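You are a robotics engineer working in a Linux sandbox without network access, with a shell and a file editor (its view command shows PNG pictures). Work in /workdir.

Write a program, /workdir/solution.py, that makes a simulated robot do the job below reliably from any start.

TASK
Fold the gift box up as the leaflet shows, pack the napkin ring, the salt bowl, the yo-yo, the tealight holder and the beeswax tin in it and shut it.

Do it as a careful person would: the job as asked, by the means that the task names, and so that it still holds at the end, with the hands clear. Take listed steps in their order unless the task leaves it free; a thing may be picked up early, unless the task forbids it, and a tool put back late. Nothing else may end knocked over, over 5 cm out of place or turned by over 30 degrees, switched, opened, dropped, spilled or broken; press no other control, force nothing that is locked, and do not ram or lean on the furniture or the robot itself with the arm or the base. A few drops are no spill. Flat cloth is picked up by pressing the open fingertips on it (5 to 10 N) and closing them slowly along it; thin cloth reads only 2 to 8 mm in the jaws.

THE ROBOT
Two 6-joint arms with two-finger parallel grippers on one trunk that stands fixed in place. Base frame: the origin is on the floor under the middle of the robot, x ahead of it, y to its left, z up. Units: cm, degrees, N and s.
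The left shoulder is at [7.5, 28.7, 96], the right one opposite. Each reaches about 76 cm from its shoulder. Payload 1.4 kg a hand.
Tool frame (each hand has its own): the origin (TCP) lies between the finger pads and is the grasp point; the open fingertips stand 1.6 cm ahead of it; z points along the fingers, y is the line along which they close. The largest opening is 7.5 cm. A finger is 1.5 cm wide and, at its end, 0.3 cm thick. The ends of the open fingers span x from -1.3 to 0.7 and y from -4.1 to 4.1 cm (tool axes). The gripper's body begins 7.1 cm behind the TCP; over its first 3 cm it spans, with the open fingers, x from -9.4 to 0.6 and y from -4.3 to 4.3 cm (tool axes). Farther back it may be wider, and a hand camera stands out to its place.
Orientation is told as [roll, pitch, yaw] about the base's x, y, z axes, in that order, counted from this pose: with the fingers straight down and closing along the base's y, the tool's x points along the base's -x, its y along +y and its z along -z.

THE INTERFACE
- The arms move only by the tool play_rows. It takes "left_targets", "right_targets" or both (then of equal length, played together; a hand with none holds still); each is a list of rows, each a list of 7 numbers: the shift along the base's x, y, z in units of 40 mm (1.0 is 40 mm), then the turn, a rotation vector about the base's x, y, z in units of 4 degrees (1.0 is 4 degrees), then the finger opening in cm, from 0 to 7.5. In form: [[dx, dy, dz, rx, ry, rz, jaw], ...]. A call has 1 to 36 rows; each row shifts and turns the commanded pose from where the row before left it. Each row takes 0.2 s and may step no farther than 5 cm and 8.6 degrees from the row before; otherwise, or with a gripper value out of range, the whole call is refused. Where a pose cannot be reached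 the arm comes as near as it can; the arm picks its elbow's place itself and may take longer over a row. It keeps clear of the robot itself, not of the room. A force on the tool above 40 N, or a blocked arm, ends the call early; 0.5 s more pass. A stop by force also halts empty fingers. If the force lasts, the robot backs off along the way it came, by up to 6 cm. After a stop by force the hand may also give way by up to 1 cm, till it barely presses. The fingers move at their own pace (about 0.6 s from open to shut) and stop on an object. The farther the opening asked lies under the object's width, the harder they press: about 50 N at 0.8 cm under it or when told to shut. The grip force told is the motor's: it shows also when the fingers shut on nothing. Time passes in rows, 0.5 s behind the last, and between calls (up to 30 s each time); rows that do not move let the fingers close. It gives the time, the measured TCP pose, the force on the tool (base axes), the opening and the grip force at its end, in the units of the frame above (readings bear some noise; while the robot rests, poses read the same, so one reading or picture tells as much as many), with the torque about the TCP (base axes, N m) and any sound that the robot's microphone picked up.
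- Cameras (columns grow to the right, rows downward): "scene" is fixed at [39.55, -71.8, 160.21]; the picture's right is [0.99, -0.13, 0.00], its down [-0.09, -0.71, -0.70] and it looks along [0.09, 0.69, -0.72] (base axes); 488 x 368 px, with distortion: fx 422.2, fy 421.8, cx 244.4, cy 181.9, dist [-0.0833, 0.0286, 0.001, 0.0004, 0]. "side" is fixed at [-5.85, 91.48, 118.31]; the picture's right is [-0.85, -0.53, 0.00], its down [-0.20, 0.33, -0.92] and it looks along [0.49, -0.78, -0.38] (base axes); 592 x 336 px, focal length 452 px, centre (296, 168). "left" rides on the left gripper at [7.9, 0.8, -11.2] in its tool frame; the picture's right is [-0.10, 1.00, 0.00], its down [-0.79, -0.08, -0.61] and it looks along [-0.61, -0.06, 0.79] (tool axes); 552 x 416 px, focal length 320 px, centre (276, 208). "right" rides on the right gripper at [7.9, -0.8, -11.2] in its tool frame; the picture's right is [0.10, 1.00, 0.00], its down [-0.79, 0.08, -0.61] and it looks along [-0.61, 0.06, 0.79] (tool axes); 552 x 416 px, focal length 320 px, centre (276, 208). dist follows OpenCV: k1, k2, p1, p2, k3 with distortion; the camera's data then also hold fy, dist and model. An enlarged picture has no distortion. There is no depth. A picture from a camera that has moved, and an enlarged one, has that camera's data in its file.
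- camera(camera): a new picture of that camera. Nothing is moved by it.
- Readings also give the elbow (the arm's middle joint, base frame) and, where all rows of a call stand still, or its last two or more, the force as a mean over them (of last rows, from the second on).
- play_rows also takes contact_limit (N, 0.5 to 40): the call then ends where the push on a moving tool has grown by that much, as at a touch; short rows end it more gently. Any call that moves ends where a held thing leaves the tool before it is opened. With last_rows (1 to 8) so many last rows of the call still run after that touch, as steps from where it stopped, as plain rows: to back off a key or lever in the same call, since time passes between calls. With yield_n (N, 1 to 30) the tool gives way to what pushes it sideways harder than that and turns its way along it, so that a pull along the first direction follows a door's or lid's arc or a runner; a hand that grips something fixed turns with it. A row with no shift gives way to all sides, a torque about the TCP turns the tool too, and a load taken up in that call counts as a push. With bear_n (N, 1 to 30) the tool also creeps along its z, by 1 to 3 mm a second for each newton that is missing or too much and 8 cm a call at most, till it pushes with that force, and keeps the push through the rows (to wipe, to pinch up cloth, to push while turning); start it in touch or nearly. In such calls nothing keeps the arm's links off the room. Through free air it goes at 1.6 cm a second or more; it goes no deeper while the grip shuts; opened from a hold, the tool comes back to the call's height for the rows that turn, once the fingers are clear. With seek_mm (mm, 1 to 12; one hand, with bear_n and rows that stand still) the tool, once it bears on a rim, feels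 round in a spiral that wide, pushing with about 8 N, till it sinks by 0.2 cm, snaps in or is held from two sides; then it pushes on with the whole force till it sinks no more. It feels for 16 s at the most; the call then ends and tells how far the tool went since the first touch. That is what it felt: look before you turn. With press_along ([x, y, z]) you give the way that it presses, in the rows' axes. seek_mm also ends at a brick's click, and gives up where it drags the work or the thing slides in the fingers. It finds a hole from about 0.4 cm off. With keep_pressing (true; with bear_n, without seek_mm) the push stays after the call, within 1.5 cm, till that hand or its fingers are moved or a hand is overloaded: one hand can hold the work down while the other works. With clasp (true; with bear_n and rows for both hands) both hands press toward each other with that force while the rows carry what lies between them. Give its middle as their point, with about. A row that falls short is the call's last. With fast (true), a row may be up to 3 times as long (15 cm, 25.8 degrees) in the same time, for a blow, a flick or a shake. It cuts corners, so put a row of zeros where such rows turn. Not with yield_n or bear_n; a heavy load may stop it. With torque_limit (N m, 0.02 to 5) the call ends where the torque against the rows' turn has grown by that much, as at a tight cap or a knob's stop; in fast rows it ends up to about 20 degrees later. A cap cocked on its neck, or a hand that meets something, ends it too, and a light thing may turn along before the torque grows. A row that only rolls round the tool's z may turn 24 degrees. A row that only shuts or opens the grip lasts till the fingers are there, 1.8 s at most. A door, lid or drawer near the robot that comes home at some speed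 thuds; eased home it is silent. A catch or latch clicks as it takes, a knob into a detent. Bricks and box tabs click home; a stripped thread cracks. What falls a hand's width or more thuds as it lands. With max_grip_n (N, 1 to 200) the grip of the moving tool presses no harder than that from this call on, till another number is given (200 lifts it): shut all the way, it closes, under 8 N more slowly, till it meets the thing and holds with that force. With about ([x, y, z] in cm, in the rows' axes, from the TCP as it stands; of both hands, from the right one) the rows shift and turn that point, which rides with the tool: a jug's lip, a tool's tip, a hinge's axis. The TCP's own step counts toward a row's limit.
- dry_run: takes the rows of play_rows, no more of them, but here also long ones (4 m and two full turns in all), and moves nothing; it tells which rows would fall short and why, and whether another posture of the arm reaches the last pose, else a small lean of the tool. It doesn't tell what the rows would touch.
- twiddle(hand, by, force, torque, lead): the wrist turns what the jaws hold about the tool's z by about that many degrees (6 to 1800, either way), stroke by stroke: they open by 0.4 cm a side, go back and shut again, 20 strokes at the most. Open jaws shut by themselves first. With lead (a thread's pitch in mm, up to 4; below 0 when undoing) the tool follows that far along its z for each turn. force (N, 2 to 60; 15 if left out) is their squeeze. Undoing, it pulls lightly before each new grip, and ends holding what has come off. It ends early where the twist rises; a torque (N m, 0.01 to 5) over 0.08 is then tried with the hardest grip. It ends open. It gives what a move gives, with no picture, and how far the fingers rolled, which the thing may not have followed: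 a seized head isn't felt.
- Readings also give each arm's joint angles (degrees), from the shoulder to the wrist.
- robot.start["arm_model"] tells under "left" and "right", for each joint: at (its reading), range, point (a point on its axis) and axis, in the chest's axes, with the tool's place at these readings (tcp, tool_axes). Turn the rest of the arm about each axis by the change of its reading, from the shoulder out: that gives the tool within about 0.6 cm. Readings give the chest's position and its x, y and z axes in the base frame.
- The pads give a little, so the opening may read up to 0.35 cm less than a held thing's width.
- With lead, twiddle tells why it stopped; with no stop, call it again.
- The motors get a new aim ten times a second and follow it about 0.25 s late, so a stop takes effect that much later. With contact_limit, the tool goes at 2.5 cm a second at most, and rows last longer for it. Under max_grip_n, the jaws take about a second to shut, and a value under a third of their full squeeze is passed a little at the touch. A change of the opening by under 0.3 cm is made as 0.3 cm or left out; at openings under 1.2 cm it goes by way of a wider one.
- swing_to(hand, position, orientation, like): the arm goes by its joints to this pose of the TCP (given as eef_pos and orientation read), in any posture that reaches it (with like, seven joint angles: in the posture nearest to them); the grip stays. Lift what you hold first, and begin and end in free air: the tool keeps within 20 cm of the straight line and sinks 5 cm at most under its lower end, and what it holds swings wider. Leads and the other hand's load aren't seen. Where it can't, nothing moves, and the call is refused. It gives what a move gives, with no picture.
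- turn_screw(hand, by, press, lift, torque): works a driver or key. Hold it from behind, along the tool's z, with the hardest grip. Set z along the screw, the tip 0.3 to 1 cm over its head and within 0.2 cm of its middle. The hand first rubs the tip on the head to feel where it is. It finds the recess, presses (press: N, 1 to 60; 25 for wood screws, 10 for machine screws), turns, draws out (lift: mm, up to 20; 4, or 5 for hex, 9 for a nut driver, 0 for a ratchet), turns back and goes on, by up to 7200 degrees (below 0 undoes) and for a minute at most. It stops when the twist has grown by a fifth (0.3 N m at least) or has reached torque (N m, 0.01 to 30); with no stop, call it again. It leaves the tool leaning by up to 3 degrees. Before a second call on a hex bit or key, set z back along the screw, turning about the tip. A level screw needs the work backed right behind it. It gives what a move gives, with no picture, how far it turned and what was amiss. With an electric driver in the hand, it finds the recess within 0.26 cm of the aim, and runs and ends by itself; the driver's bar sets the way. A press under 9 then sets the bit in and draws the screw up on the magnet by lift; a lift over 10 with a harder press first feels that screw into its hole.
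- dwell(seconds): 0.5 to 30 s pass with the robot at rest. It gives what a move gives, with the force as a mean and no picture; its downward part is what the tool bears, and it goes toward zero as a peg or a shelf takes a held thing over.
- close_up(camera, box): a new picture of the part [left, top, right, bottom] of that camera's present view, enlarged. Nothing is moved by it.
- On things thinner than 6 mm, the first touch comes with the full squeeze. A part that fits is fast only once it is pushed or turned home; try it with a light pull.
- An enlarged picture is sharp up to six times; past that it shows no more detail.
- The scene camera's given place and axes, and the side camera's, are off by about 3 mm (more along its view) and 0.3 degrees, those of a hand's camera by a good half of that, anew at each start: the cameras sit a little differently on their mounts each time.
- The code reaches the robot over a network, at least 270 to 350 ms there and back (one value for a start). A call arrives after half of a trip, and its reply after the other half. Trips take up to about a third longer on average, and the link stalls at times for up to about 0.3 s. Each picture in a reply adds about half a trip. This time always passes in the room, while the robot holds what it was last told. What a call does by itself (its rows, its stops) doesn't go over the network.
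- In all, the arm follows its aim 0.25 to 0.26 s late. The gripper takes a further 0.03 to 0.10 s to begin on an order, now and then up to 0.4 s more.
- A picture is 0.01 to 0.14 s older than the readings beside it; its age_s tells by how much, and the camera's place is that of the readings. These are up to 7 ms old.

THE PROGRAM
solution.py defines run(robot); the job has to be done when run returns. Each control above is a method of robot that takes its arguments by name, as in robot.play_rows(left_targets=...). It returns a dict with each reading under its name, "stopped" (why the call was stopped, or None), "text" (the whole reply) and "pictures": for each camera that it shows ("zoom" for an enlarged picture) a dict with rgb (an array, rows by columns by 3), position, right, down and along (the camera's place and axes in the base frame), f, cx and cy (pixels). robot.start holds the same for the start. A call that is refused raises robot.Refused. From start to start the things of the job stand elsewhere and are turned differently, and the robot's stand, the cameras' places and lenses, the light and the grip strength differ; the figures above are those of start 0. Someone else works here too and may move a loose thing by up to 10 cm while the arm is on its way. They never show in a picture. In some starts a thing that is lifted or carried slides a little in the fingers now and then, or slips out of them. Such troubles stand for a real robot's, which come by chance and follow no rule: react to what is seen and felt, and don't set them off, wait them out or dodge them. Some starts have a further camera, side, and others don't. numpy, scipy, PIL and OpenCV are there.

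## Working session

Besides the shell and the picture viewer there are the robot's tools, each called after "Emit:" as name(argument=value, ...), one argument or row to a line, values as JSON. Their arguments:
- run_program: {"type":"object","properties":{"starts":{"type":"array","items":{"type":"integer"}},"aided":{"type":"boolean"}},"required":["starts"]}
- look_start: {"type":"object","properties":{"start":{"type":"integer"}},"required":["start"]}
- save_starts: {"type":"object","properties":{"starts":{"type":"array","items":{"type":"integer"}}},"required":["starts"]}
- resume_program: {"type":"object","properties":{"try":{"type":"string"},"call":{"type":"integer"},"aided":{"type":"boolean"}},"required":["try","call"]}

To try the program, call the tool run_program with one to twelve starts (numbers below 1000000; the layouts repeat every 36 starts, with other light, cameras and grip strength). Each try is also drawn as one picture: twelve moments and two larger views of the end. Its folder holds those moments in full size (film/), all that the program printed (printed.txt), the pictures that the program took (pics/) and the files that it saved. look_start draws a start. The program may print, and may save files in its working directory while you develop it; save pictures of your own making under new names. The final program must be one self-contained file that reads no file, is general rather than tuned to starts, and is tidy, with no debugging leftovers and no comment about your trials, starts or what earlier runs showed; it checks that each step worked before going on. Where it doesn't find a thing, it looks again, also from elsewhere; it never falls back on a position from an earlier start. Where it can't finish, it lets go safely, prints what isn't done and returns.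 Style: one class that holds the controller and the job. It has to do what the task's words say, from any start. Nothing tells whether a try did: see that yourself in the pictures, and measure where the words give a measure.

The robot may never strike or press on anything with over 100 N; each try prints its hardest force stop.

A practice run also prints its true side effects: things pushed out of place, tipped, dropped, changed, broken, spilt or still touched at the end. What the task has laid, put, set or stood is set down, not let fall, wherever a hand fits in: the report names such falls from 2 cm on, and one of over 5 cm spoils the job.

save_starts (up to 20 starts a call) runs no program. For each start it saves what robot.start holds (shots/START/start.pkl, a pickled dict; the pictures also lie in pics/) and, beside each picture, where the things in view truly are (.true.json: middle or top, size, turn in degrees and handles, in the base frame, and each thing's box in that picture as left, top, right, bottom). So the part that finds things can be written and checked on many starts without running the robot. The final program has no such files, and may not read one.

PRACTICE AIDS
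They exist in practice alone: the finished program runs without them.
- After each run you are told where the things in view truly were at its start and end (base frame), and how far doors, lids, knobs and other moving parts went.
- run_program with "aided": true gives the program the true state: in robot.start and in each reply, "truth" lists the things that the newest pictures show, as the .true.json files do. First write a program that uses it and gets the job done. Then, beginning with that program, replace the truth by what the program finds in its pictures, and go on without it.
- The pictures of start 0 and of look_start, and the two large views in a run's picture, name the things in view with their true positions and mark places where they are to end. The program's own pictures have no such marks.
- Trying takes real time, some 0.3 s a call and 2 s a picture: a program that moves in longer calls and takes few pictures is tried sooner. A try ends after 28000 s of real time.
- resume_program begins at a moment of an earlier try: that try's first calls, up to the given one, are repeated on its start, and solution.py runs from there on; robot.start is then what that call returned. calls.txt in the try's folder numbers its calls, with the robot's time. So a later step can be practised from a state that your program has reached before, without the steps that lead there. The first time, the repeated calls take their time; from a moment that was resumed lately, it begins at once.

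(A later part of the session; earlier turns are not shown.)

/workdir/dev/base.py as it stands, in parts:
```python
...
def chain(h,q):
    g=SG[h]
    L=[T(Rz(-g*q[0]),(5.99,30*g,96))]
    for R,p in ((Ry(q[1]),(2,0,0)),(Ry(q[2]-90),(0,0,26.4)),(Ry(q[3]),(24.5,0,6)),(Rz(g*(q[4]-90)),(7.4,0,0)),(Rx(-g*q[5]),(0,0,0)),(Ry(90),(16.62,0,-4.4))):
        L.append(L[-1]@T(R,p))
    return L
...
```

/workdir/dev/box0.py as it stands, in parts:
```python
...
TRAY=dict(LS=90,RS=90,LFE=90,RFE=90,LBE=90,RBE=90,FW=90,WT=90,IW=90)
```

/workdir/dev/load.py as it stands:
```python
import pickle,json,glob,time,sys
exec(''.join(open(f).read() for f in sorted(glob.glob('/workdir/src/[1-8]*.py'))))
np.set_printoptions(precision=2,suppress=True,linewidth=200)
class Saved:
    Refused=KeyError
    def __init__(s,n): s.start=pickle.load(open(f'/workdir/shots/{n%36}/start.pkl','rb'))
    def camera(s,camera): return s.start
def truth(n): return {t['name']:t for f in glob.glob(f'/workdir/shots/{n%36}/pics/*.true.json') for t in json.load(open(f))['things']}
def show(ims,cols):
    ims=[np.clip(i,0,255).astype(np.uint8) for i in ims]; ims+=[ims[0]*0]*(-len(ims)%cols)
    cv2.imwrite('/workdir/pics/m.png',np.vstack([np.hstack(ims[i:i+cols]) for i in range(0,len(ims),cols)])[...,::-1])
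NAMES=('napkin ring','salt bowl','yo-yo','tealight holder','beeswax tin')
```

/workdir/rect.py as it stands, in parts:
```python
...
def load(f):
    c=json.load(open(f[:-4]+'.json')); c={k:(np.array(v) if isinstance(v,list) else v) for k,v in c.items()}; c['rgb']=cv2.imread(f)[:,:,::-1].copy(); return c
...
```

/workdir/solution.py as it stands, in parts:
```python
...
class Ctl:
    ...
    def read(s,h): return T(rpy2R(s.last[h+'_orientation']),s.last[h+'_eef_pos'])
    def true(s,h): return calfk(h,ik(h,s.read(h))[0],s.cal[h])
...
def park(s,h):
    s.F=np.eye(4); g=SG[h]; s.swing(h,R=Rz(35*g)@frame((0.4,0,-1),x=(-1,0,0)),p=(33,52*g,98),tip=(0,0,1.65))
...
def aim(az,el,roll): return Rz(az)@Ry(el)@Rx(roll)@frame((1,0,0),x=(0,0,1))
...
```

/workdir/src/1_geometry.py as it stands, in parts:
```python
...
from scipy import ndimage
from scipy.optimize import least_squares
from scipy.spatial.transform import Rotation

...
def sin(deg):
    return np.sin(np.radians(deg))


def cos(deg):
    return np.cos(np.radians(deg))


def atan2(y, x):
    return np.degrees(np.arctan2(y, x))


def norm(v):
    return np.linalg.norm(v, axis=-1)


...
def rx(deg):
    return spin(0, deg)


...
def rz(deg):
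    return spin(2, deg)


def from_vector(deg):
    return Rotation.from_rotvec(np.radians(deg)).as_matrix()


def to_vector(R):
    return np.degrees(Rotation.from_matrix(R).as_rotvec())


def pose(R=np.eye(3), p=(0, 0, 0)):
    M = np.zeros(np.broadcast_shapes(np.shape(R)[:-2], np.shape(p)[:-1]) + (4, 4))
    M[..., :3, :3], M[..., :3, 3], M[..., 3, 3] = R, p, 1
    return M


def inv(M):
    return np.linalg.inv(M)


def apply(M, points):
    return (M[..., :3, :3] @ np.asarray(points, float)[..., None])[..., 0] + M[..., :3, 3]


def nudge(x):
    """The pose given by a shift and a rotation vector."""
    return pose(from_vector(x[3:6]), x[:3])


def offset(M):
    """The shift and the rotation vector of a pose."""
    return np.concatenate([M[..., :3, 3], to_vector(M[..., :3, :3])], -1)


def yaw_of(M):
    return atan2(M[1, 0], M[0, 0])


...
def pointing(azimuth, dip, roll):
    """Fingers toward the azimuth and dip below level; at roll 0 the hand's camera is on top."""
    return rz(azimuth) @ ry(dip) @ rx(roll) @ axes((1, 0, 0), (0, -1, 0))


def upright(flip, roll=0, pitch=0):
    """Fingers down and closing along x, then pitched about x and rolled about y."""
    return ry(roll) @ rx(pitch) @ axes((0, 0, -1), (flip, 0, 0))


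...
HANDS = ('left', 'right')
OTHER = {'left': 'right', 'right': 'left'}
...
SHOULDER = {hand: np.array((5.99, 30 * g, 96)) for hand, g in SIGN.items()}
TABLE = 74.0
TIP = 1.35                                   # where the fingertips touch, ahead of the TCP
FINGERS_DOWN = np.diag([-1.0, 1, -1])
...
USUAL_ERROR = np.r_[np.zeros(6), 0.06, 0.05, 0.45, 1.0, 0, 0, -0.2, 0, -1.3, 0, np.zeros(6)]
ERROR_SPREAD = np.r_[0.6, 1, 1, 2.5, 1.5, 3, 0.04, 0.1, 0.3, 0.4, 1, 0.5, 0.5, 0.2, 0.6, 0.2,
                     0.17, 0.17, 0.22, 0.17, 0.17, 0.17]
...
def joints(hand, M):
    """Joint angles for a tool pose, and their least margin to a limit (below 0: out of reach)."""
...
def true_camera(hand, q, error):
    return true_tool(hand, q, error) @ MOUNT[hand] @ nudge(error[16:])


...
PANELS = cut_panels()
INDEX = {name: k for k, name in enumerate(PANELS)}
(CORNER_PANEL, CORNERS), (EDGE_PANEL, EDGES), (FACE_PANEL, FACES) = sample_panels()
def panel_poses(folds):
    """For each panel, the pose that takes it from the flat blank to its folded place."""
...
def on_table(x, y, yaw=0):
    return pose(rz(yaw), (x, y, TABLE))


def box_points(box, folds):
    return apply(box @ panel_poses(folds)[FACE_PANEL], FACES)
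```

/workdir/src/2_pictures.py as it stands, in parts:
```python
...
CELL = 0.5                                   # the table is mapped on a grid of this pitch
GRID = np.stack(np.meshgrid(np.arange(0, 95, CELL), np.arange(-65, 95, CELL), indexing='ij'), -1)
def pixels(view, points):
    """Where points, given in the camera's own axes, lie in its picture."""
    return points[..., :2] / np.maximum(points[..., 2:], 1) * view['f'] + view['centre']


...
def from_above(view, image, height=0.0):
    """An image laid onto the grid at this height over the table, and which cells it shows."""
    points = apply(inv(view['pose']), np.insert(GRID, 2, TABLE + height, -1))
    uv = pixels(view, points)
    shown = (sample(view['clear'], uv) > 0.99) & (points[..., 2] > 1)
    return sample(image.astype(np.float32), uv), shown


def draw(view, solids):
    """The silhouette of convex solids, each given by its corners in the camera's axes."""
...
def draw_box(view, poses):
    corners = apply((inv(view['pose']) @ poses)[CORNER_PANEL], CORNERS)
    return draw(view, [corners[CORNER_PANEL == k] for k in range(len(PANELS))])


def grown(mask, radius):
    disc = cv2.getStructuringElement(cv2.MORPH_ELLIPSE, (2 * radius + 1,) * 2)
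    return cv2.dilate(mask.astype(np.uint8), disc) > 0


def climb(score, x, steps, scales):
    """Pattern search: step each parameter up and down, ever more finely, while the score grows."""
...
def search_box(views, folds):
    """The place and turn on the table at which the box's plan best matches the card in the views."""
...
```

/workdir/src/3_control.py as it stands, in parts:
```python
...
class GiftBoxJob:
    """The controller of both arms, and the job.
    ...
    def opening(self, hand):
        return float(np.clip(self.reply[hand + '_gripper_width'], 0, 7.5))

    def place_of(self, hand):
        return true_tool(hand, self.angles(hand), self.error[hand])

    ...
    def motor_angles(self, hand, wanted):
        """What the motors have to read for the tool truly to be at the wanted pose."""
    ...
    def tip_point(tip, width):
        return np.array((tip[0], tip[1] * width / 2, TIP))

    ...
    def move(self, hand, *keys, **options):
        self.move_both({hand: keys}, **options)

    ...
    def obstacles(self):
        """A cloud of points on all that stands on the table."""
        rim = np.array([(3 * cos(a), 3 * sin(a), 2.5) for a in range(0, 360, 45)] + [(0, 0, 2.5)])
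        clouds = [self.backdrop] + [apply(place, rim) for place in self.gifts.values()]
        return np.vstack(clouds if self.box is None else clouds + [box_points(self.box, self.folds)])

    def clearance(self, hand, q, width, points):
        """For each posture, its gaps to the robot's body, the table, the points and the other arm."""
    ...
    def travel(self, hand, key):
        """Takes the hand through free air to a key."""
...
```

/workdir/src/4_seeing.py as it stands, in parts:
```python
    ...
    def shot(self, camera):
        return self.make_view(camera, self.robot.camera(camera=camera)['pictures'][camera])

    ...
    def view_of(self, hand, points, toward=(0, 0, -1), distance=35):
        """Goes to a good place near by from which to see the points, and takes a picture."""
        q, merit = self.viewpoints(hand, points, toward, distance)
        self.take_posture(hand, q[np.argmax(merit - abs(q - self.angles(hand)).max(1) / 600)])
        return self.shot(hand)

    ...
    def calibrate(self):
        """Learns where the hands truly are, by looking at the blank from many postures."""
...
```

```bash
cd /workdir && cat >> src/1_geometry.py <<'E'

# --------------------------------------------------------------------------------- the gifts

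def turned(*profile):
    return np.array([(r * cos(a), r * sin(a), z) for r, z in profile for a in range(0, 360, 20)])


# For each gift, in the order of packing: its width, the hull of what shows against the table, and
# its tint (log of red over green, and of green over blue, both taken against the card's).
GIFTS = {
    'napkin ring': dict(width=4.5, hull=turned((2.1, 0), (2.3, 1.2), (2.1, 2.4)), tint=(0.26, 0.08)),
    'tealight holder': dict(width=5.4, tint=(-0.07, -0.07), square=True,
                            hull=np.array(list(itertools.product((-2.7, 2.7), (-2.7, 2.7), (0, 2.4))))),
    'salt bowl': dict(width=5.25, hull=turned((1.9, 0), (2.55, 1.2), (2.65, 2.3)), tint=(0.07, 0.12)),
    'yo-yo': dict(width=5.2, hull=turned((2.1, 0), (2.6, 0.4), (2.6, 2), (2.1, 2.4)), tint=(0.6, -0.09)),
    'beeswax tin': dict(width=5.0, hull=turned((2.45, 2)), tint=(-0.06, 0.35))}

E
cat >> src/2_pictures.py <<'E'

def not_table(view):
    """For each pixel, 0 to 1: how surely it is warmer or brighter than the table."""
    brightness = (view['rgb'][..., 0] - view['table'][0]) / (view['tan'][0] - view['table'][0])
    return np.maximum(view['card'], np.clip(4 * brightness - 2.1, 0, 1))


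def spot_things(view, ignored):
    """The places and tints of gift-sized things that stand on the table, outside ignored pixels."""
    things, shown = from_above(view, not_table(view) * ~ignored, 1.4)
    colours = from_above(view, view['rgb'], 1.4)[0]
    things = (things > 0.5) & shown
    green = np.diff(np.log((colours + 1) / view['table']), 2)[..., 0] < -0.2
    gaps = ndimage.label(~things)[0]
    depth = CELL * ndimage.distance_transform_edt(things | (np.bincount(gaps.ravel())[gaps] < 50))
    depth = ndimage.gaussian_filter(depth, 0.8)
    found = []
    for i, j in np.argwhere((depth == ndimage.maximum_filter(depth, 11)) & (abs(depth - 2.4) < 1)):
        away = norm(GRID - GRID[i, j])
        around = (abs(away - 5) < 0.7) & shown
        if shown[away < 3.6].all() and around.any() and (things | green)[around].mean() < 0.35:
            colour = colours[things & (away < 2.6)].mean(0)
            found.append((GRID[i, j], -np.diff(np.log(colour / view['tan']))))
    return found


def fit_gift(view, ignored, name, near):
    """The pose of a gift that stands near this place, from its silhouette."""
    weight = (not_table(view) - 0.5) * view['clear'] * ~ignored

    def cover(x):
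        return weight[draw(view, [apply(inv(view['pose']) @ on_table(*x), GIFTS[name]['hull'])]) > 0].sum()

    square = 'square' in GIFTS[name]
    x = max((np.r_[near, yaw] for yaw in range(0, 90, 10 if square else 90)), key=cover)
    return on_table(*climb(cover, x, np.array((1, 1, 12 * square)), (0.5, 0.2, 0.07)))

E
cat >> src/4_seeing.py <<'E'
    def box_pixels(self, view):
        return grown(draw_box(view, self.box @ panel_poses(self.folds)), 4)

    def scan(self, hand, *spots):
        """Views of the table round each of these spots."""
        patch = np.array(list(itertools.product(range(-15, 16, 6), range(-15, 16, 6), [TABLE])))
        self.move(hand, Key(width=0, squeeze=0))
        return [self.view_of(hand, patch + (x, y, 0), ((x - 30) / 45, 0, -1), 45) for x, y in spots]

    def find_gifts(self):
        """Looks the table over for the gifts that are not packed yet; gives the views taken."""
        names = [name for name in GIFTS if name not in self.packed]
        views = []
        for hand, spots in (('right', ((32, -28), (56, -28), (58, -3), (32, 0))),
                            ('right', ((42, -14), (26, -14), (42, -42), (68, -14))),
                            ('left', ((30, 22), (50, 8), (45, 45)))):
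            self.park(OTHER[hand])
            views += self.scan(hand, *spots)
            groups = []
            for view in views:
                for xy, tint in spot_things(view, self.box_pixels(view)):
                    group = next((g for g in groups if norm(g[0][0] - xy) < 3), None)
                    if group is None:
                        groups.append(group := [])
                    group.append((xy, tint, view))
            misfit = np.array([[norm(np.median([g[1] for g in group], 0) - GIFTS[name]['tint'])
                                for group in groups] for name in names])
            pairs = linear_sum_assignment(misfit + [0.1 / len(group) for group in groups])
            self.gifts = {}
            for i, j in zip(*pairs):
                if misfit[i, j] < 0.2:
                    xy, _, view = min(groups[j], key=lambda g: norm(g[2]['pose'][:2, 3] - g[0]))
                    self.gifts[names[i]] = fit_gift(view, self.box_pixels(view), names[i], xy)
            if len(self.gifts) == len(names):
                return views
        raise RuntimeError('not found: ' + ', '.join(set(names) - set(self.gifts)))

    def survey(self):
        """Finds the gifts, the bare table, and the leaflet and the wall behind the work."""
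        views = self.find_gifts()
        self.park('right')
        views += self.scan('left', (60, 18), (60, 46))
        plans = [from_above(view, not_table(view) * ~self.box_pixels(view)) for view in views]
        seen = sum(shown for _, shown in plans)
        taken = sum(things * shown for things, shown in plans) > 0.6 * seen
        for place in self.gifts.values():
            taken[norm(GRID - place[:2, 3]) < 5.5] = False
        self.bare = (seen > 0) & ~taken
        behind = ndimage.binary_opening(ndimage.binary_closing(taken, iterations=2), iterations=3)
        behind = behind & (GRID[..., 0] > 42) | (GRID[..., 0] > 90)
        foot = [GRID[np.argmax(behind[:, j]), j] for j in range(0, GRID.shape[1], 4)]
        self.backdrop = np.array([(x + 0.2 * up, y, TABLE + up)
                                  for x, y in foot if -30 < y < 64 for up in range(0, 31, 3)])

    def look(self, hand, free=(), of=('floor', 'left side', 'right side', 'front', 'back'),
             toward=(0, 0, -1), distance=36):
        """Measures the box's place, and the free folds within their ranges, with one hand's camera."""
        for attempt in range(3):
            shown = np.isin(CORNER_PANEL, [INDEX[name] for name in (*of, *free)])
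            points = apply(self.box @ panel_poses(self.folds)[CORNER_PANEL], CORNERS)[shown][::2]
            view = self.view_of(hand, points, self.box[:3, :3] @ toward, distance + 7 * attempt)
            if self.measure(view, self.box, free):
                return view
            if self.level() and self.measure(view, search_box([view], self.folds), free):
                return view
        raise RuntimeError("the box doesn't look as it should")

    def level(self):
        return self.box[2, 2] > cos(3)

    def measure(self, view, box, free):
        gifts = [apply(inv(view['pose']) @ place, turned((3.6, 0), (3.6, 2.4))) for place in self.gifts.values()]
        view = {**view, 'clear': view['clear'] * (draw(view, gifts) == 0)}
        spread = (3, 3, 0.1, 0.2, 0.2, 8) if self.level() else (2, 2, 1.5, 5, 5, 6)
        box, folds, share, _ = fit_box([view], box, self.folds, spread, free)
        if share > 0.55:
            self.box = on_table(*box[:2, 3], yaw_of(box)) if self.level() else box
            self.folds.update(folds)
            self.frame = self.box
        return share > 0.55

E
sed -i 's/from scipy.optimize import least_squares/from scipy.optimize import least_squares, linear_sum_assignment/' src/1_geometry.py
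cat > dev/harness.py <<'E'

import pickle, time, traceback, base64, zlib
np.set_printoptions(precision=2, suppress=True, linewidth=250)
LOG = open('log.txt', 'w')
def say(*a): print(*a, file=LOG, flush=True)
TRUE = {'left front ear':'LFE','right front ear':'RFE','left back ear':'LBE','right back ear':'RBE','left side':'LS','right side':'RS','front wall':'FW','wall top':'WT','inner wall':'IW','back wall':'BW','lid':'LID','left lid wing':'LW','right lid wing':'RW','lid flap':'FL'}
MINE = {**TRUE, 'front':'FW','top':'WT','inner':'IW','back':'BW','left wing':'LW','right wing':'RW','flap':'FL'}
def boxpose(truth):
    d = {t['name']: t for t in truth}; c = np.array(d['gift box']['centre'])
    ref = {'left side':(-9.15,0),'right side':(9.15,0),'front wall':(0,-9.65),'back wall':(0,9.65)}
    A = [(0,0)]; B = [c[:2]]
    for k, v in ref.items():
        if 'gift box '+k in d: A.append(v); B.append(d['gift box '+k]['pivot'][:2])
    A = np.array(A)@[1,1j]; B = np.array(B)@[1,1j]
    y = np.angle(np.sum((B-B.mean())*np.conj(A-A.mean()))) if len(A) > 2 else np.radians(d['gift box']['yaw']); o = B.mean()-A.mean()*np.exp(1j*y)
    return on_table(o.real, o.imag, np.degrees(y))
class Spy:
    def __init__(s, robot): s.r = robot; s.start = robot.start; s.Refused = robot.Refused; s.n = 0; s.true = {}; s.ang = {}; s.last = robot.start; s.note()
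    def note(s):
        s.fresh = set()
        for t in s.last.get('truth') or []:
            s.true[t['name']] = t
            if 'now' in t and t['name'][9:] in TRUE: s.ang[TRUE[t['name'][9:]]] = t['now']; s.fresh.add(TRUE[t['name'][9:]])
    def __getattr__(s, a):
        def call(**k):
            s.n += 1; r = s.last = getattr(s.r, a)(**k); s.note()
            if a == 'swing_to': say('   > resync', k['hand'])
            for l in r.get('text', '').splitlines():
                if not l.startswith(('left_','right_','time_s','chest','truth','left joints','right joints','stops so far')): say('   >', s.n, l[:130])
            return r
        return call
class Dev(GiftBoxJob):
    def __init__(s, robot):
        super().__init__(Spy(robot))
        if STATE:
            d = pickle.loads(zlib.decompress(base64.b64decode(STATE))); s.robot.n = d.pop('calls'); s.__dict__.update(d)
    def save(s, tag):
        d = {k: v for k, v in s.__dict__.items() if k not in ('robot', 'reply')}
        pickle.dump(({**d, 'calls': s.robot.n}, {k: v for k, v in s.reply.items() if k != 'pictures'}), open(f'state_{s.robot.n}.pkl', 'wb'))
        say('==', tag, 'call', s.robot.n, 't', round(s.reply['time_s']), 'cpu', round(time.process_time()))
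    def make_view(s, camera, picture):
        v = super().make_view(camera, picture)
        pickle.dump({**{k: x for k, x in v.items() if k not in ('rgb', 'card')}, 'raw': cv2.imencode('.png', picture['rgb'])[1], 'clear': np.packbits(v['clear'] > 0), 'box': s.box, 'folds': dict(s.folds), 'gifts': dict(s.gifts), 'truth': s.robot.last.get('truth')}, open(f'view_{s.robot.n:03d}.pkl', 'wb'))
        return v
    def solve_errors(s, *a):
        s.mis = super().solve_errors(*a); return s.mis
    def measure(s, view, box, free):
        ok = super().measure(view, box, free)
        say(' look', s.robot.n, view['camera'][0], '%.2f' % SHARE[0], '(%.1f,%.1f,%.0f)' % (*s.box[:2, 3], yaw_of(s.box)), s.boxerr(), ' '.join('%s=%.0f/%.0f' % (MINE[n], s.folds.get(n, 0), s.robot.ang.get(MINE[n], np.nan)) for n in free))
        return ok
    def boxerr(s):
        try: e = offset(inv(boxpose(s.robot.last['truth']))@s.box); return 'err%.1f,%.1f,%.1f' % (e[0], e[1], e[5])
        except Exception: return ''
    def gifterr(s):
        return ' '.join('%s:%.1f,%.1f' % (n[:4], *(p[:2, 3]-s.robot.true[n]['centre'][:2])) + (',%.0f' % ((yaw_of(p)-s.robot.true[n]['yaw']+45) % 90-45) if n[0] == 't' else '') for n, p in s.gifts.items() if n in s.robot.true)
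    def state(s, tag='', *hs, only=None):
        out = []; Fi = inv(s.frame)
        for h in hs:
            M = s.place_of(h); k = s.aim[h]
            out.append(f"{h[0]}{apply(Fi@M, s.tip_point(k['tip'], s.opening(h))).round(1)} dR{(Fi[:3,:3]@to_vector(M[:3,:3]@k['pose'][:3,:3].T)).round().astype(int)} w{s.opening(h)} g{s.reply[h+'_gripper_force']:.0f} F{(Fi[:3,:3]@s.reply[h+'_contact_force']).round().astype(int)}")
        say(tag, s.boxerr(), ' '.join('%s=%.0f' % (k, a) for k, a in sorted(s.robot.ang.items()) if abs(a) > 1.5 and k in s.robot.fresh and (not only or k in only)), *out)
SHARE = [0]
_fit_box = fit_box
def fit_box(*a, **k):
    r = _fit_box(*a, **k); SHARE[0] = r[2]; return r
def run(robot):
    try: experiment(robot)
    except Exception: say(''.join(traceback.format_exc().splitlines(True)[-12:]))
E
cat > mk2.py <<'E'
"""mk2.py EXPERIMENT [RUN CALL]: builds solution.py from src/, the harness and an experiment; 'final' builds the real one."""
import sys,glob,pickle,zlib,base64
src=''.join(open(f).read() for f in sorted(glob.glob('/workdir/src/[1-9]*.py')))
if sys.argv[1]!='final':
    st=''
    if len(sys.argv)>2:
        f=glob.glob('/workdir/runs/%s*/state_%s.pkl'%(sys.argv[2],sys.argv[3]))[0]; st=base64.b64encode(zlib.compress(pickle.dumps(pickle.load(open(f,'rb'))[0]))).decode(); src+='\nSTATE_FILE=%r\n'%f
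    src+='\nSTATE=%r\n'%st+open('/workdir/dev/harness.py').read()+open('/workdir/dev/%s.py'%sys.argv[1]).read()
open('/workdir/solution.py','w').write(src); compile(src,'solution.py','exec')
E
cat > mock2.py <<'E'
"""Kinematic stand-in with flat-shaded pictures: mock2.py START"""
import sys,os,json,glob,pickle,time
os.makedirs('/tmp/mock',exist_ok=True); os.chdir('/tmp/mock')
exec(compile(open('/workdir/solution.py').read(),'/workdir/solution.py','exec'))
JOB=[]; _init=GiftBoxJob.__init__
def init(s,r): JOB[:]=[s]; _init(s,r)
GiftBoxJob.__init__=init
class Mock:
    class Refused(Exception): pass
    def __init__(s,n):
        s.start=pickle.load(open(f'/workdir/shots/{n}/start.pkl','rb')); d={t['name']:t for f in glob.glob(f'/workdir/shots/{n}/pics/*.true.json') for t in json.load(open(f))['things']}
        s.start['truth']=list(d.values()); s.box=boxpose(s.start['truth']); s.gifts={k:on_table(*d[k]['centre'][:2],d[k]['yaw']) for k in GIFTS}
        if 'STATE_FILE' in globals(): s.start.update(pickle.load(open(STATE_FILE,'rb'))[1])
        s.st=dict(s.start,text='',stopped=None); s.n=0; s.moved=False; s.foot=float(os.environ.get('FOOT',max(53,s.box[0,3]+20)))
    def out(s): s.n+=1; s.st['time_s']+=0.9; return dict(s.st)
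    def get(s,h): return pose(Rotation.from_euler('xyz',s.st[h+'_orientation'],degrees=True).as_matrix()@FINGERS_DOWN,s.st[h+'_eef_pos'])
    def swing_to(s,hand,position,orientation,like=None): s.st[hand+'_eef_pos']=position; s.st[hand+'_orientation']=orientation; return s.out()
    def play_rows(s,**k):
        s.moved=True
        for h in HANDS:
            Ms=[]
            for r in k.get(h+'_targets',[]):
                r=np.array(r); assert norm(r[:3])<=1.25 and norm(r[3:6])<=2.15 and 0<=r[6]<=7.5,r
                M=s.get(h); s.st[h+'_eef_pos']=(M[:3,3]+r[:3]*4).tolist(); s.st[h+'_orientation']=Rotation.from_matrix(from_vector(r[3:6]*4)@M[:3,:3]@FINGERS_DOWN).as_euler('xyz',degrees=True).tolist()
                s.st[h+'_gripper_width']=JOB[0].aim[h]['width']; Ms.append(s.get(h)); s.st['time_s']+=0.2
            if Ms:
                q,m=joints(h,np.array(Ms)); g=JOB[0].clearance(h,q,s.st[h+'_gripper_width'],JOB[0].backdrop).min(0)
                if m.min()<1 or (g<(1,-9,0.8,1.5)).any(): say('TIGHT',h,'joint %.1f'%m.min(),q[m.argmin()].round(),'body/table/leaflet/arm',g.round(1),[f.name for f in traceback.extract_stack()[3:-4]][-4:])
        return s.out()
    def camera(s,camera):
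        if not s.moved and 'STATE_FILE' not in globals(): return s.out()
        j=JOB[0]; p=dict(s.start['pictures'][camera]); v=dict(rgb=p['rgb'],f=p['f'],centre=np.array((p['cx'],p['cy']))-.5,pose=true_camera(camera,joints(camera,s.get(camera))[0],j.error[camera] if j.bare is not None else USUAL_ERROR+ERROR_SPREAD*np.cos(np.arange(22)*2.1)))
        box,gifts=(j.box,j.gifts) if j.bare is not None else (s.box,s.gifts); tan=np.array(j.colours[camera][1] if camera in j.colours else (170,135,90.))
        im=np.zeros_like(p['rgb']); im[:]=j.colours[camera][0] if camera in j.colours else (70,65,62); im[draw(v,[apply(inv(v['pose']),[(x,y,74) for x in (s.foot,s.foot+20) for y in (y0,y0+5)]) for y0 in range(0,45,5) if apply(inv(v['pose']),(s.foot,y0,74))[2]>22])>0]=220
        im[draw_box(v,box@panel_poses(j.folds))>0]=tan
        for n,M in gifts.items(): t=GIFTS[n]['tint']; im[draw(v,[apply(inv(v['pose'])@M,GIFTS[n]['hull'])])>0]=tan*np.exp([0,-t[0],-t[0]-t[1]])
        p['rgb']=im; return {**s.out(),'pictures':{camera:p}}
    def __getattr__(s,a): return lambda **k: s.out()
for n in sys.argv[1:]:
    m=Mock(int(n)); run(m); say('mock',n,'calls',m.n,'time',round(m.st['time_s']))
os.system('cut -c1-200 log.txt | grep -E "%s" | tail -%s'%(os.environ.get('G','.'),os.environ.get('N',25)))
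E
cat > dev/g1.py <<'E'
def experiment(robot):
    s=Dev(robot); s.calibrate(); say(len(s.mis),s.mis.round(1),s.boxerr()); s.save('calibrated')
    s.survey(); say(s.gifterr()); say('foot',s.backdrop[::33,0].round().astype(int)); s.look('left',{'left side':(0,100),'right side':(0,100)}); s.save('surveyed')
E
python3 mk2.py g1 && time python3 mock2.py 23
```

```text
20 [0.1 0.1 0.2 0.1 0.1 0.2 0.1 0.2 0.1 0.1 0.2 0.1 0.2 0.2 0.2 0.1 0.2 0.2 0.1 0.2] err0.5,0.1,-0.1
== calibrated call 54 t 122 cpu 9
napk:0.4,0.1 teal:0.4,0.1,-0 salt:0.4,0.1 yo-y:0.4,0.1 bees:0.4,0.1
foot [90 90 90 90 90 54 54 54 54 54 54 54 54 90 90 90]
 look 80 l 1.00 (32.6,37.4,-7) err0.5,0.1,-0.1 LS=1/0 RS=1/0
== surveyed call 80 t 177 cpu 11
mock 23 calls 80 time 178
real	0m11.480s
user	0m11.035s
sys	0m0.428s
```

```bash
cd /workdir && cat > src/5_gifts.py <<'E'
    # ----------------------------------------------------------------------- handling the gifts

    def room(self, hand, poses, width, points):
        """How much room the arm has at each of these tool poses; below 0 it doesn't fit."""
        q, margin = joints(hand, poses)
        room = np.minimum(margin, self.motor_angles(hand, poses)[1] - 1) / 5
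        fits = np.flatnonzero(room > 0)
        for part in np.array_split(fits, len(fits) // 100 + 1) if len(fits) else []:
            body, table, things, arm = self.clearance(hand, q[part], width, points).T
            room[part] = np.min([room[part], body - 1, 10 * table - 2, 3 * things, arm - 2], 0)
        return np.minimum(room, 2.5)

    def plan_grasp(self, hand, name, spots):
        """The best way to take a gift to one of the spots: tool axes, grip height and spot; or None."""
        place, gift = self.gifts.pop(name), GIFTS[name]
        points = self.obstacles()
        self.gifts[name] = place
        azimuth, dip, lean = np.array(list(itertools.product(
            range(0, 360, 90 if 'square' in gift else 15), range(40, 116, 5), (0, -12, 12)))).T
        R, height = pointing(azimuth, dip, 180) @ rx(lean), 0.6 + abs(lean) / 20
        grips = pose(R, np.outer(height, (0, 0, 1)) - TIP * R[:, :, 2])
        room = self.room(hand, place @ grips, 7.5, points)
        cost = abs(dip - 78) / 40 + abs(lean) / 10
        best, choice = -np.inf, None
        for i in sorted(np.flatnonzero(room > 0), key=lambda i: cost[i] - room[i])[:150]:
            if room[i] - cost[i] <= best:
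                break
            there = np.minimum(self.room(hand, spots @ grips[i], gift['width'] + 0.6, points), room[i])
            wrist = abs(joints(hand, spots @ grips[i])[0] - joints(hand, place @ grips[i])[0])[:, 5]
            merit = np.where((there > 0) & (wrist < 120), there - cost[i] - wrist / 300, -np.inf)
            if merit.max() > best:
                best, choice = merit.max(), (R[i], height[i], spots[np.argmax(merit)])
        return choice

    def check_gift(self, hand, name):
        """Looks again from close by; tells whether the gift still stands where it was taken to be."""
        view, was = self.shot(hand), self.gifts[name]
        ignored = self.box_pixels(view)
        for xy, tint in spot_things(view, ignored):
            if min(GIFTS, key=lambda other: norm(tint - GIFTS[other]['tint'])) == name:
                moved = inv(was) @ fit_gift(view, ignored, name, xy)
                turn = (yaw_of(moved) + 45) % 90 - 45 if 'square' in GIFTS[name] else 0
                self.gifts[name] = was @ pose(rz(turn), moved[:3, 3])
                return norm(moved[:3, 3]) < 1.2 and abs(turn) < 10
        self.find_gifts()
        return False

    def holds(self, hand, name):
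        return abs(self.opening(hand) + 0.1 - GIFTS[name]['width']) < 0.55

    def transfer(self, hand, name, R, height, spot, lift):
        """Takes a gift to the spot, passing this high over its last stretch; tells whether it did."""
        width = GIFTS[name]['width']
        self.frame = self.gifts[name]
        self.move(hand, Key(width=7.5, squeeze=0, tip=(0, 0)))
        self.travel(hand, Key(R=R, at=(0, 0, 4) - 5 * R[:, 2]))
        if not self.check_gift(hand, name):
            return False
        self.frame = place = self.gifts[name]
        self.move(hand, Key(R=R, at=(0, 0, 3.6)), Key(at=(0, 0, height), speed=0.6))
        self.move(hand, Key(width=width, squeeze=1.3, rows=3), hold=3, max_grip_n=25)
        if self.holds(hand, name):
            goal = inv(place) @ spot
            self.move(hand, Key(by=(0, 0, 3.4), speed=1.2))
            self.move(hand, *self.carrying(hand, goal @ pose(R, (0, 0, height + 3.4)), lift - 3.4))
        if self.holds(hand, name):
            self.frame = spot
            self.move(hand, Key(at=(0, 0, height + 1.2), speed=1), Key(at=(0, 0, height), speed=0.3))
        arrived = self.holds(hand, name)
        self.move(hand, Key(width=max(width, self.opening(hand)) + 0.7, squeeze=0, rows=3),
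                  Key(rows=2), Key(by=(0, 0, 3), speed=1), Key(by=(0, 0, 4)))
        if arrived:
            self.gifts[name] = spot
        return arrived

    def carrying(self, hand, goal, rise):
        """Keys that swing the tip round the shoulder to the goal, rising before they reach the box."""
        here, there = self.aim[hand]['pose'] @ pose(p=(0, 0, TIP)), self.frame @ goal
        (x0, y0, z0), (x1, y1, z1) = here[:3, 3] - SHOULDER[hand], there[:3, 3] - SHOULDER[hand]
        sweep = atan2(y1, x1) - atan2(y0, x0)
        twist = sweep + (yaw_of(there @ inv(here)) - sweep + 180) % 360 - 180
        keys = []
        for t in np.linspace(0, 1, int(np.hypot(x1 - x0, y1 - y0) / 1.7) + 2)[1:]:
            out = np.hypot(x0, y0) * (1 - t) + np.hypot(x1, y1) * t
            at = SHOULDER[hand] + rz(atan2(y0, x0) + t * sweep) @ (out, 0, z0 + t * (z1 - z0))
            at[2] += rise * np.clip((19 - abs(apply(inv(self.box), at)[:2]).max()) / 4, 0, 1)
            M = inv(self.frame) @ pose(rz(t * twist) @ here[:3, :3], at)
            keys.append(Key(R=M[:3, :3], at=M[:3, 3]))
        return [Key(by=(0, 0, apply(self.frame, keys[0]['at'])[2] - here[2, 3]))] + keys

    def make_room(self, needed):
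        """Sets aside the gifts that lie near the needed points of the table, or too far off to pack."""
        needed = cKDTree(needed[:, :2])
        cells = GRID[::2, ::2].reshape(-1, 2)
        margin = (CELL * ndimage.distance_transform_edt(self.bare))[::2, ::2].ravel()
        nearest = min([self.box[0, 3] - 9] + [place[0, 3] for place in self.gifts.values()])
        cells = cells[(margin > 4) & (needed.query(cells)[0] > 5.5) & (cells[:, 0] > nearest)
                      & (abs(norm(cells - SHOULDER['right'][:2]) - 41) < 15) & (cells[:, 1] < 0)]

        def in_the_way(name):
            xy = self.gifts[name][:2, 3]
            return needed.query(xy)[0] < 4.5 or not 24 < norm(xy - SHOULDER['right'][:2]) < 58

        def choices(name):
            others = np.array([place[:2, 3] for other, place in self.gifts.items() if other != name])
            free = cells[cKDTree(others).query(cells)[0] > 8.3]
            free = free[cKDTree(self.backdrop[:, :2]).query(free)[0] > 7]
            for x, y in sorted(free, key=lambda xy: norm((xy - (48, -14)) * (0.6, 1)))[:40:13]:
                choice = self.plan_grasp('right', name, on_table(x, y, np.arange(0, 360, 15)))
                if choice:
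                    yield name, choice

        for _ in range(14):
            names = [name for name in self.gifts if in_the_way(name)]
            name, choice = next(itertools.chain.from_iterable(map(choices, names)), (None, None))
            if not name:
                return
            self.park('left')
            self.transfer('right', name, *choice, lift=3.4)

E
sed -i 's/^from scipy.spatial.transform/from scipy.spatial import cKDTree\nfrom scipy.spatial.transform/' src/1_geometry.py
cat > src/6_tray.py <<'E'
    # --------------------------------------------------------------------------- folding the tray

    def bench(self):
        """Where both hands can work on the box, between the robot and the leaflet."""
        beside = self.backdrop[abs(self.backdrop[:, 1] - 17) < 28]
        return on_table(np.clip(beside[:, 0].min() - 17.5, 35, 41), 7.5)

    def bench_for_side(self, g):
        return on_table(min(self.bench()[0, 3], 39), 14) if g > 0 else self.bench()

    def workspace(self):
        """Points on all of the table that the box, and the hand before its front wall, will pass over."""
        stops = [self.box, self.bench_for_side(1), self.bench(), self.box]
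        points = [box_points(a @ nudge(t * offset(inv(a) @ b)), {})
                  for a, b in zip(stops, stops[1:]) for t in np.linspace(0, 1, 5)]
        points.append(box_points(on_table(43, -9, 39) @ pose(p=(0, 9.8, 0)), TRAY))
        points.append(apply(self.bench(), list(itertools.product(range(-9, 2), range(-32, -19), [0]))))
        return np.vstack(points)

    def side_hinge(self, g):
        """The frame on a side's crease, with x toward the box's middle."""
        return self.box @ pose(rz(90 + 90 * g), (9.15 * g, 0, 0))

    def plan_side(self, g, hands=HANDS):
        """The easiest way to fold a side up: (ease, hand, flip, place along the crease, pitch)."""
        self.frame = self.side_hinge(g)

        def merit(hand, flip, along, pitch):
            keys = [Key(R=upright(flip, roll, lean), at=(2.5, along, 0.3), tip=(0, flip), width=width)
                    for roll, lean, width in ((-4, 0, 7.5), (22, 0, 6.5), (0, pitch, 7.5), (50, pitch, 1))]
            return min(self.ease(hand, keys), 5) - 0.04 * abs(pitch) - 0.1 * abs(along)

        return max((merit(*way), *way) for way in itertools.product(
            hands, (1, -1), (0, -3, 3, -6, 6), (0, -12, 12, -24, 24, -35, 35)))

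    def slide_box(self, g, goal):
        """Takes the box by a standing side and slides it to the goal."""
        def keys(box, flip, along, roll, pitch):
            return Key(R=box[:3, :3] @ upright(flip, roll, pitch), at=apply(box, (9.3 * g, along, 2)),
                       tip=(0, 0), width=4)

        def merit(hand, flip, along, roll, pitch):
            ease = self.ease(hand, [keys(box, flip, along, roll, pitch) for box in (self.box, goal)])
            return min(ease, 4) - 0.02 * abs(pitch) - 0.05 * abs(along - 4) - 0.15 * abs(roll)

        self.park('right')
        self.frame = np.eye(4)
        hand, flip, along, roll, pitch = max(itertools.product(
            ['left'], (1, -1), (4, 7, 0, -4, -7), (0, -8, 8), (0, -15, 15, -30, 30)), key=lambda way: merit(*way))
        R, at = upright(flip, roll, pitch), np.array((9.3 * g, along, 2))
        self.frame = self.box
        self.travel(hand, Key(R=R, at=at + (0, 0, 6), tip=(0, 0), width=5, squeeze=0))
        self.move(hand, Key(at=at), Key(width=0, rows=3), hold=3, max_grip_n=30)
        self.frame = self.box = goal
        self.move(hand, Key(R=R, at=at + (0, 0, 0.1), speed=1, turn=2.5), Key(at=at, rows=2),
                  Key(width=3.5, rows=3), Key(by=(0, 0, 7)))

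E
python3 - <<'E'
f='/workdir/src/1_geometry.py'; s=open(f).read()
s=s.replace("INDEX = {name","TRAY = {name: 90 for name in PANELS if name.endswith(('side', 'ear', 'front', 'top', 'inner'))}\nINDEX = {name")
open(f,'w').write(s)
E
cat > dev/g1.py <<'E'
def experiment(robot):
    s=Dev(robot); s.calibrate(); say(len(s.mis),s.mis.round(1),s.boxerr()); s.save('calibrated')
    s.survey(); say(s.gifterr()); say('foot',s.backdrop[::33,0].round().astype(int)); s.save('surveyed')
    t=s.transfer
    def transfer(h,n,R,height,spot,lift):
        p=s.gifts[n][:2,3].round(); ok=t(h,n,R,height,spot,lift); say(n,p,'->',spot[:2,3].round(),'dip %.0f'%np.degrees(np.arcsin(-R[2,2])),height,ok); return ok
    s.transfer=transfer; s.make_room(s.workspace()); del s.transfer; s.park('right')
    s.look('left',{'left side':(0,100),'right side':(0,100)}); say([np.round(s.plan_side(g)[0],1).item() for g in (-1,1)],[s.plan_side(g)[1:] for g in (-1,1)]); s.save('room')
E
python3 mk2.py g1 && time G='>|^\[|TIGHT|mock|Error|line' N=60 python3 mock2.py 23 34 20 28
```

```text
napkin ring [34. -7.] -> [ 50. -15.] dip 80 0.6 True
tealight holder [33.  3.] -> [ 58. -12.] dip 70 0.6 True
salt bowl [44. -1.] -> [ 43. -20.] dip 80 0.6 True
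yo-yo [24. 12.] -> [ 56. -21.] dip 75 0.6 True
beeswax tin [24. -1.] -> [ 49. -26.] dip 75 0.6 True
[-1.6, 3.3] [('left', -1, 6, 0), ('left', 1, -6, 0)]
mock 23 calls 127 time 300
napkin ring [20.  3.] -> [ 52. -16.] dip 70 0.6 True
tealight holder [ 47. -10.] -> [ 58. -10.] dip 70 0.6 True
salt bowl [24. -9.] -> [ 60. -19.] dip 65 0.6 True
yo-yo [ 33. -11.] -> [ 52. -25.] dip 80 0.6 True
[-2.3, 3.0] [('left', 1, -6, 0), ('left', -1, 3, 0)]
mock 34 calls 118 time 280
  File "/workdir/solution.py", line 1275, in run
  File "/workdir/solution.py", line 1279, in experiment
  File "/workdir/solution.py", line 988, in survey
  File "/workdir/solution.py", line 984, in find_gifts
    raise RuntimeError('not found: ' + ', '.join(set(names) - set(self.gifts)))
RuntimeError: not found: tealight holder
mock 20 calls 80 time 182
tealight holder [ 50. -16.] -> [ 53. -17.] dip 80 0.6 True
salt bowl [ 43. -14.] -> [ 61. -20.] dip 70 0.6 True
beeswax tin [ 37. -22.] -> [ 60. -29.] dip 75 0.6 True
[-13.6, -17.4] [('right', 1, -6, 12), ('left', -1, 0, 0)]
mock 28 calls 108 time 254
real	0m56.118s
user	0m53.512s
sys	0m1.712s
```

```bash
cd /workdir && wc -l src/*; tail -12 /tmp/mock/log.txt | cut -c1-160; cat > /tmp/c.py <<'E'
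exec(open('dev/load.py').read())
for n in range(36):
    j=GiftBoxJob(Saved(n)); b=truth(n)['gift box']; j.box=on_table(*b['centre'][:2],b['yaw']); j.backdrop=j.backdrop+(30,0,0)
    r=[j.plan_side(g) for g in (-1,1)]
    if max(r)[0]<3: print(n,b['centre'][:2],b['yaw'],[(round(float(x[0]),1),)+x[1:] for x in r])
E
python3 /tmp/c.py
```

```text
  334 src/1_geometry.py
  206 src/2_pictures.py
  263 src/3_control.py
  226 src/4_seeing.py
  120 src/5_gifts.py
   57 src/6_tray.py
 1206 total
22 [0.1 0.1 0.1 0.1 0.2 0.1 0.1 0.1 0.1 0.1 0.1 0.1 0.1 0.1 0.1 0.1 0.2 0.2 0.1 0.1 0.1 0.1] err0.2,0.2,-0.1
== calibrated call 53 t 129 cpu 50
napk:0.1,0.2 teal:0.1,0.2,1 salt:0.2,0.2 yo-y:0.2,0.2 bees:0.3,0.2
foot [90 90 90 90 90 72 72 72 72 75 78 77 76 90 90 90]
== surveyed call 77 t 179 cpu 53
tealight holder [ 50. -16.] -> [ 53. -17.] dip 80 0.6 True
salt bowl [ 43. -14.] -> [ 61. -20.] dip 70 0.6 True
beeswax tin [ 37. -22.] -> [ 60. -29.] dip 75 0.6 True
 look 108 l 1.00 (51.9,12.1,-27) err0.2,0.3,-0.1 LS=1/0 RS=1/0
[-13.6, -17.4] [('right', 1, -6, 12), ('left', -1, 0, 0)]
== room call 108 t 253 cpu 55
mock 28 calls 108 time 254
6 [45.1, 9.5] 14.0 [(2.5, 'left', 1, 0, -35), (1.3, 'left', -1, -6, 0)]
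10 [49.7, 26.7] 26.0 [(-1.0, 'left', -1, 6, -35), (2.7, 'left', 1, -6, 0)]
12 [46.8, 15.5] 15.0 [(-0.2, 'left', 1, 0, -35), (1.7, 'left', 1, -6, 0)]
14 [49.2, 23.3] 1.0 [(-5.3, 'left', -1, -6, -35), (-5.7, 'left', 1, 0, 0)]
20 [48.9, 21.6] 3.0 [(-4.1, 'left', -1, -6, -35), (-4.7, 'left', 1, -3, 0)]
21 [48.9, 20.9] 6.0 [(-3.2, 'left', -1, -3, -35), (-3.6, 'left', 1, -6, 0)]
22 [48.9, 23.8] 12.0 [(-2.2, 'left', -1, -3, -35), (1.1, 'left', 1, -6, 0)]
27 [51.7, 22.8] 18.0 [(-1.9, 'left', -1, 0, -35), (-4.5, 'left', 1, -6, 0)]
28 [51.5, 11.9] -27.0 [(-13.6, 'right', 1, -6, 12), (-16.9, 'left', -1, 0, 0)]
29 [50.9, 17.3] 7.0 [(-3.9, 'left', -1, -3, -35), (-7.1, 'left', 1, -6, 0)]
30 [52.9, 18.4] 12.0 [(-4.1, 'left', -1, 0, -35), (-8.9, 'left', 1, -6, 0)]
31 [46.3, 19.5] -14.0 [(-5.6, 'left', -1, -6, -35), (-2.9, 'left', 1, 0, 0)]
35 [48.8, 17.7] -8.0 [(-7.0, 'left', -1, -6, -35), (-7.6, 'left', 1, 0, 0)]
```

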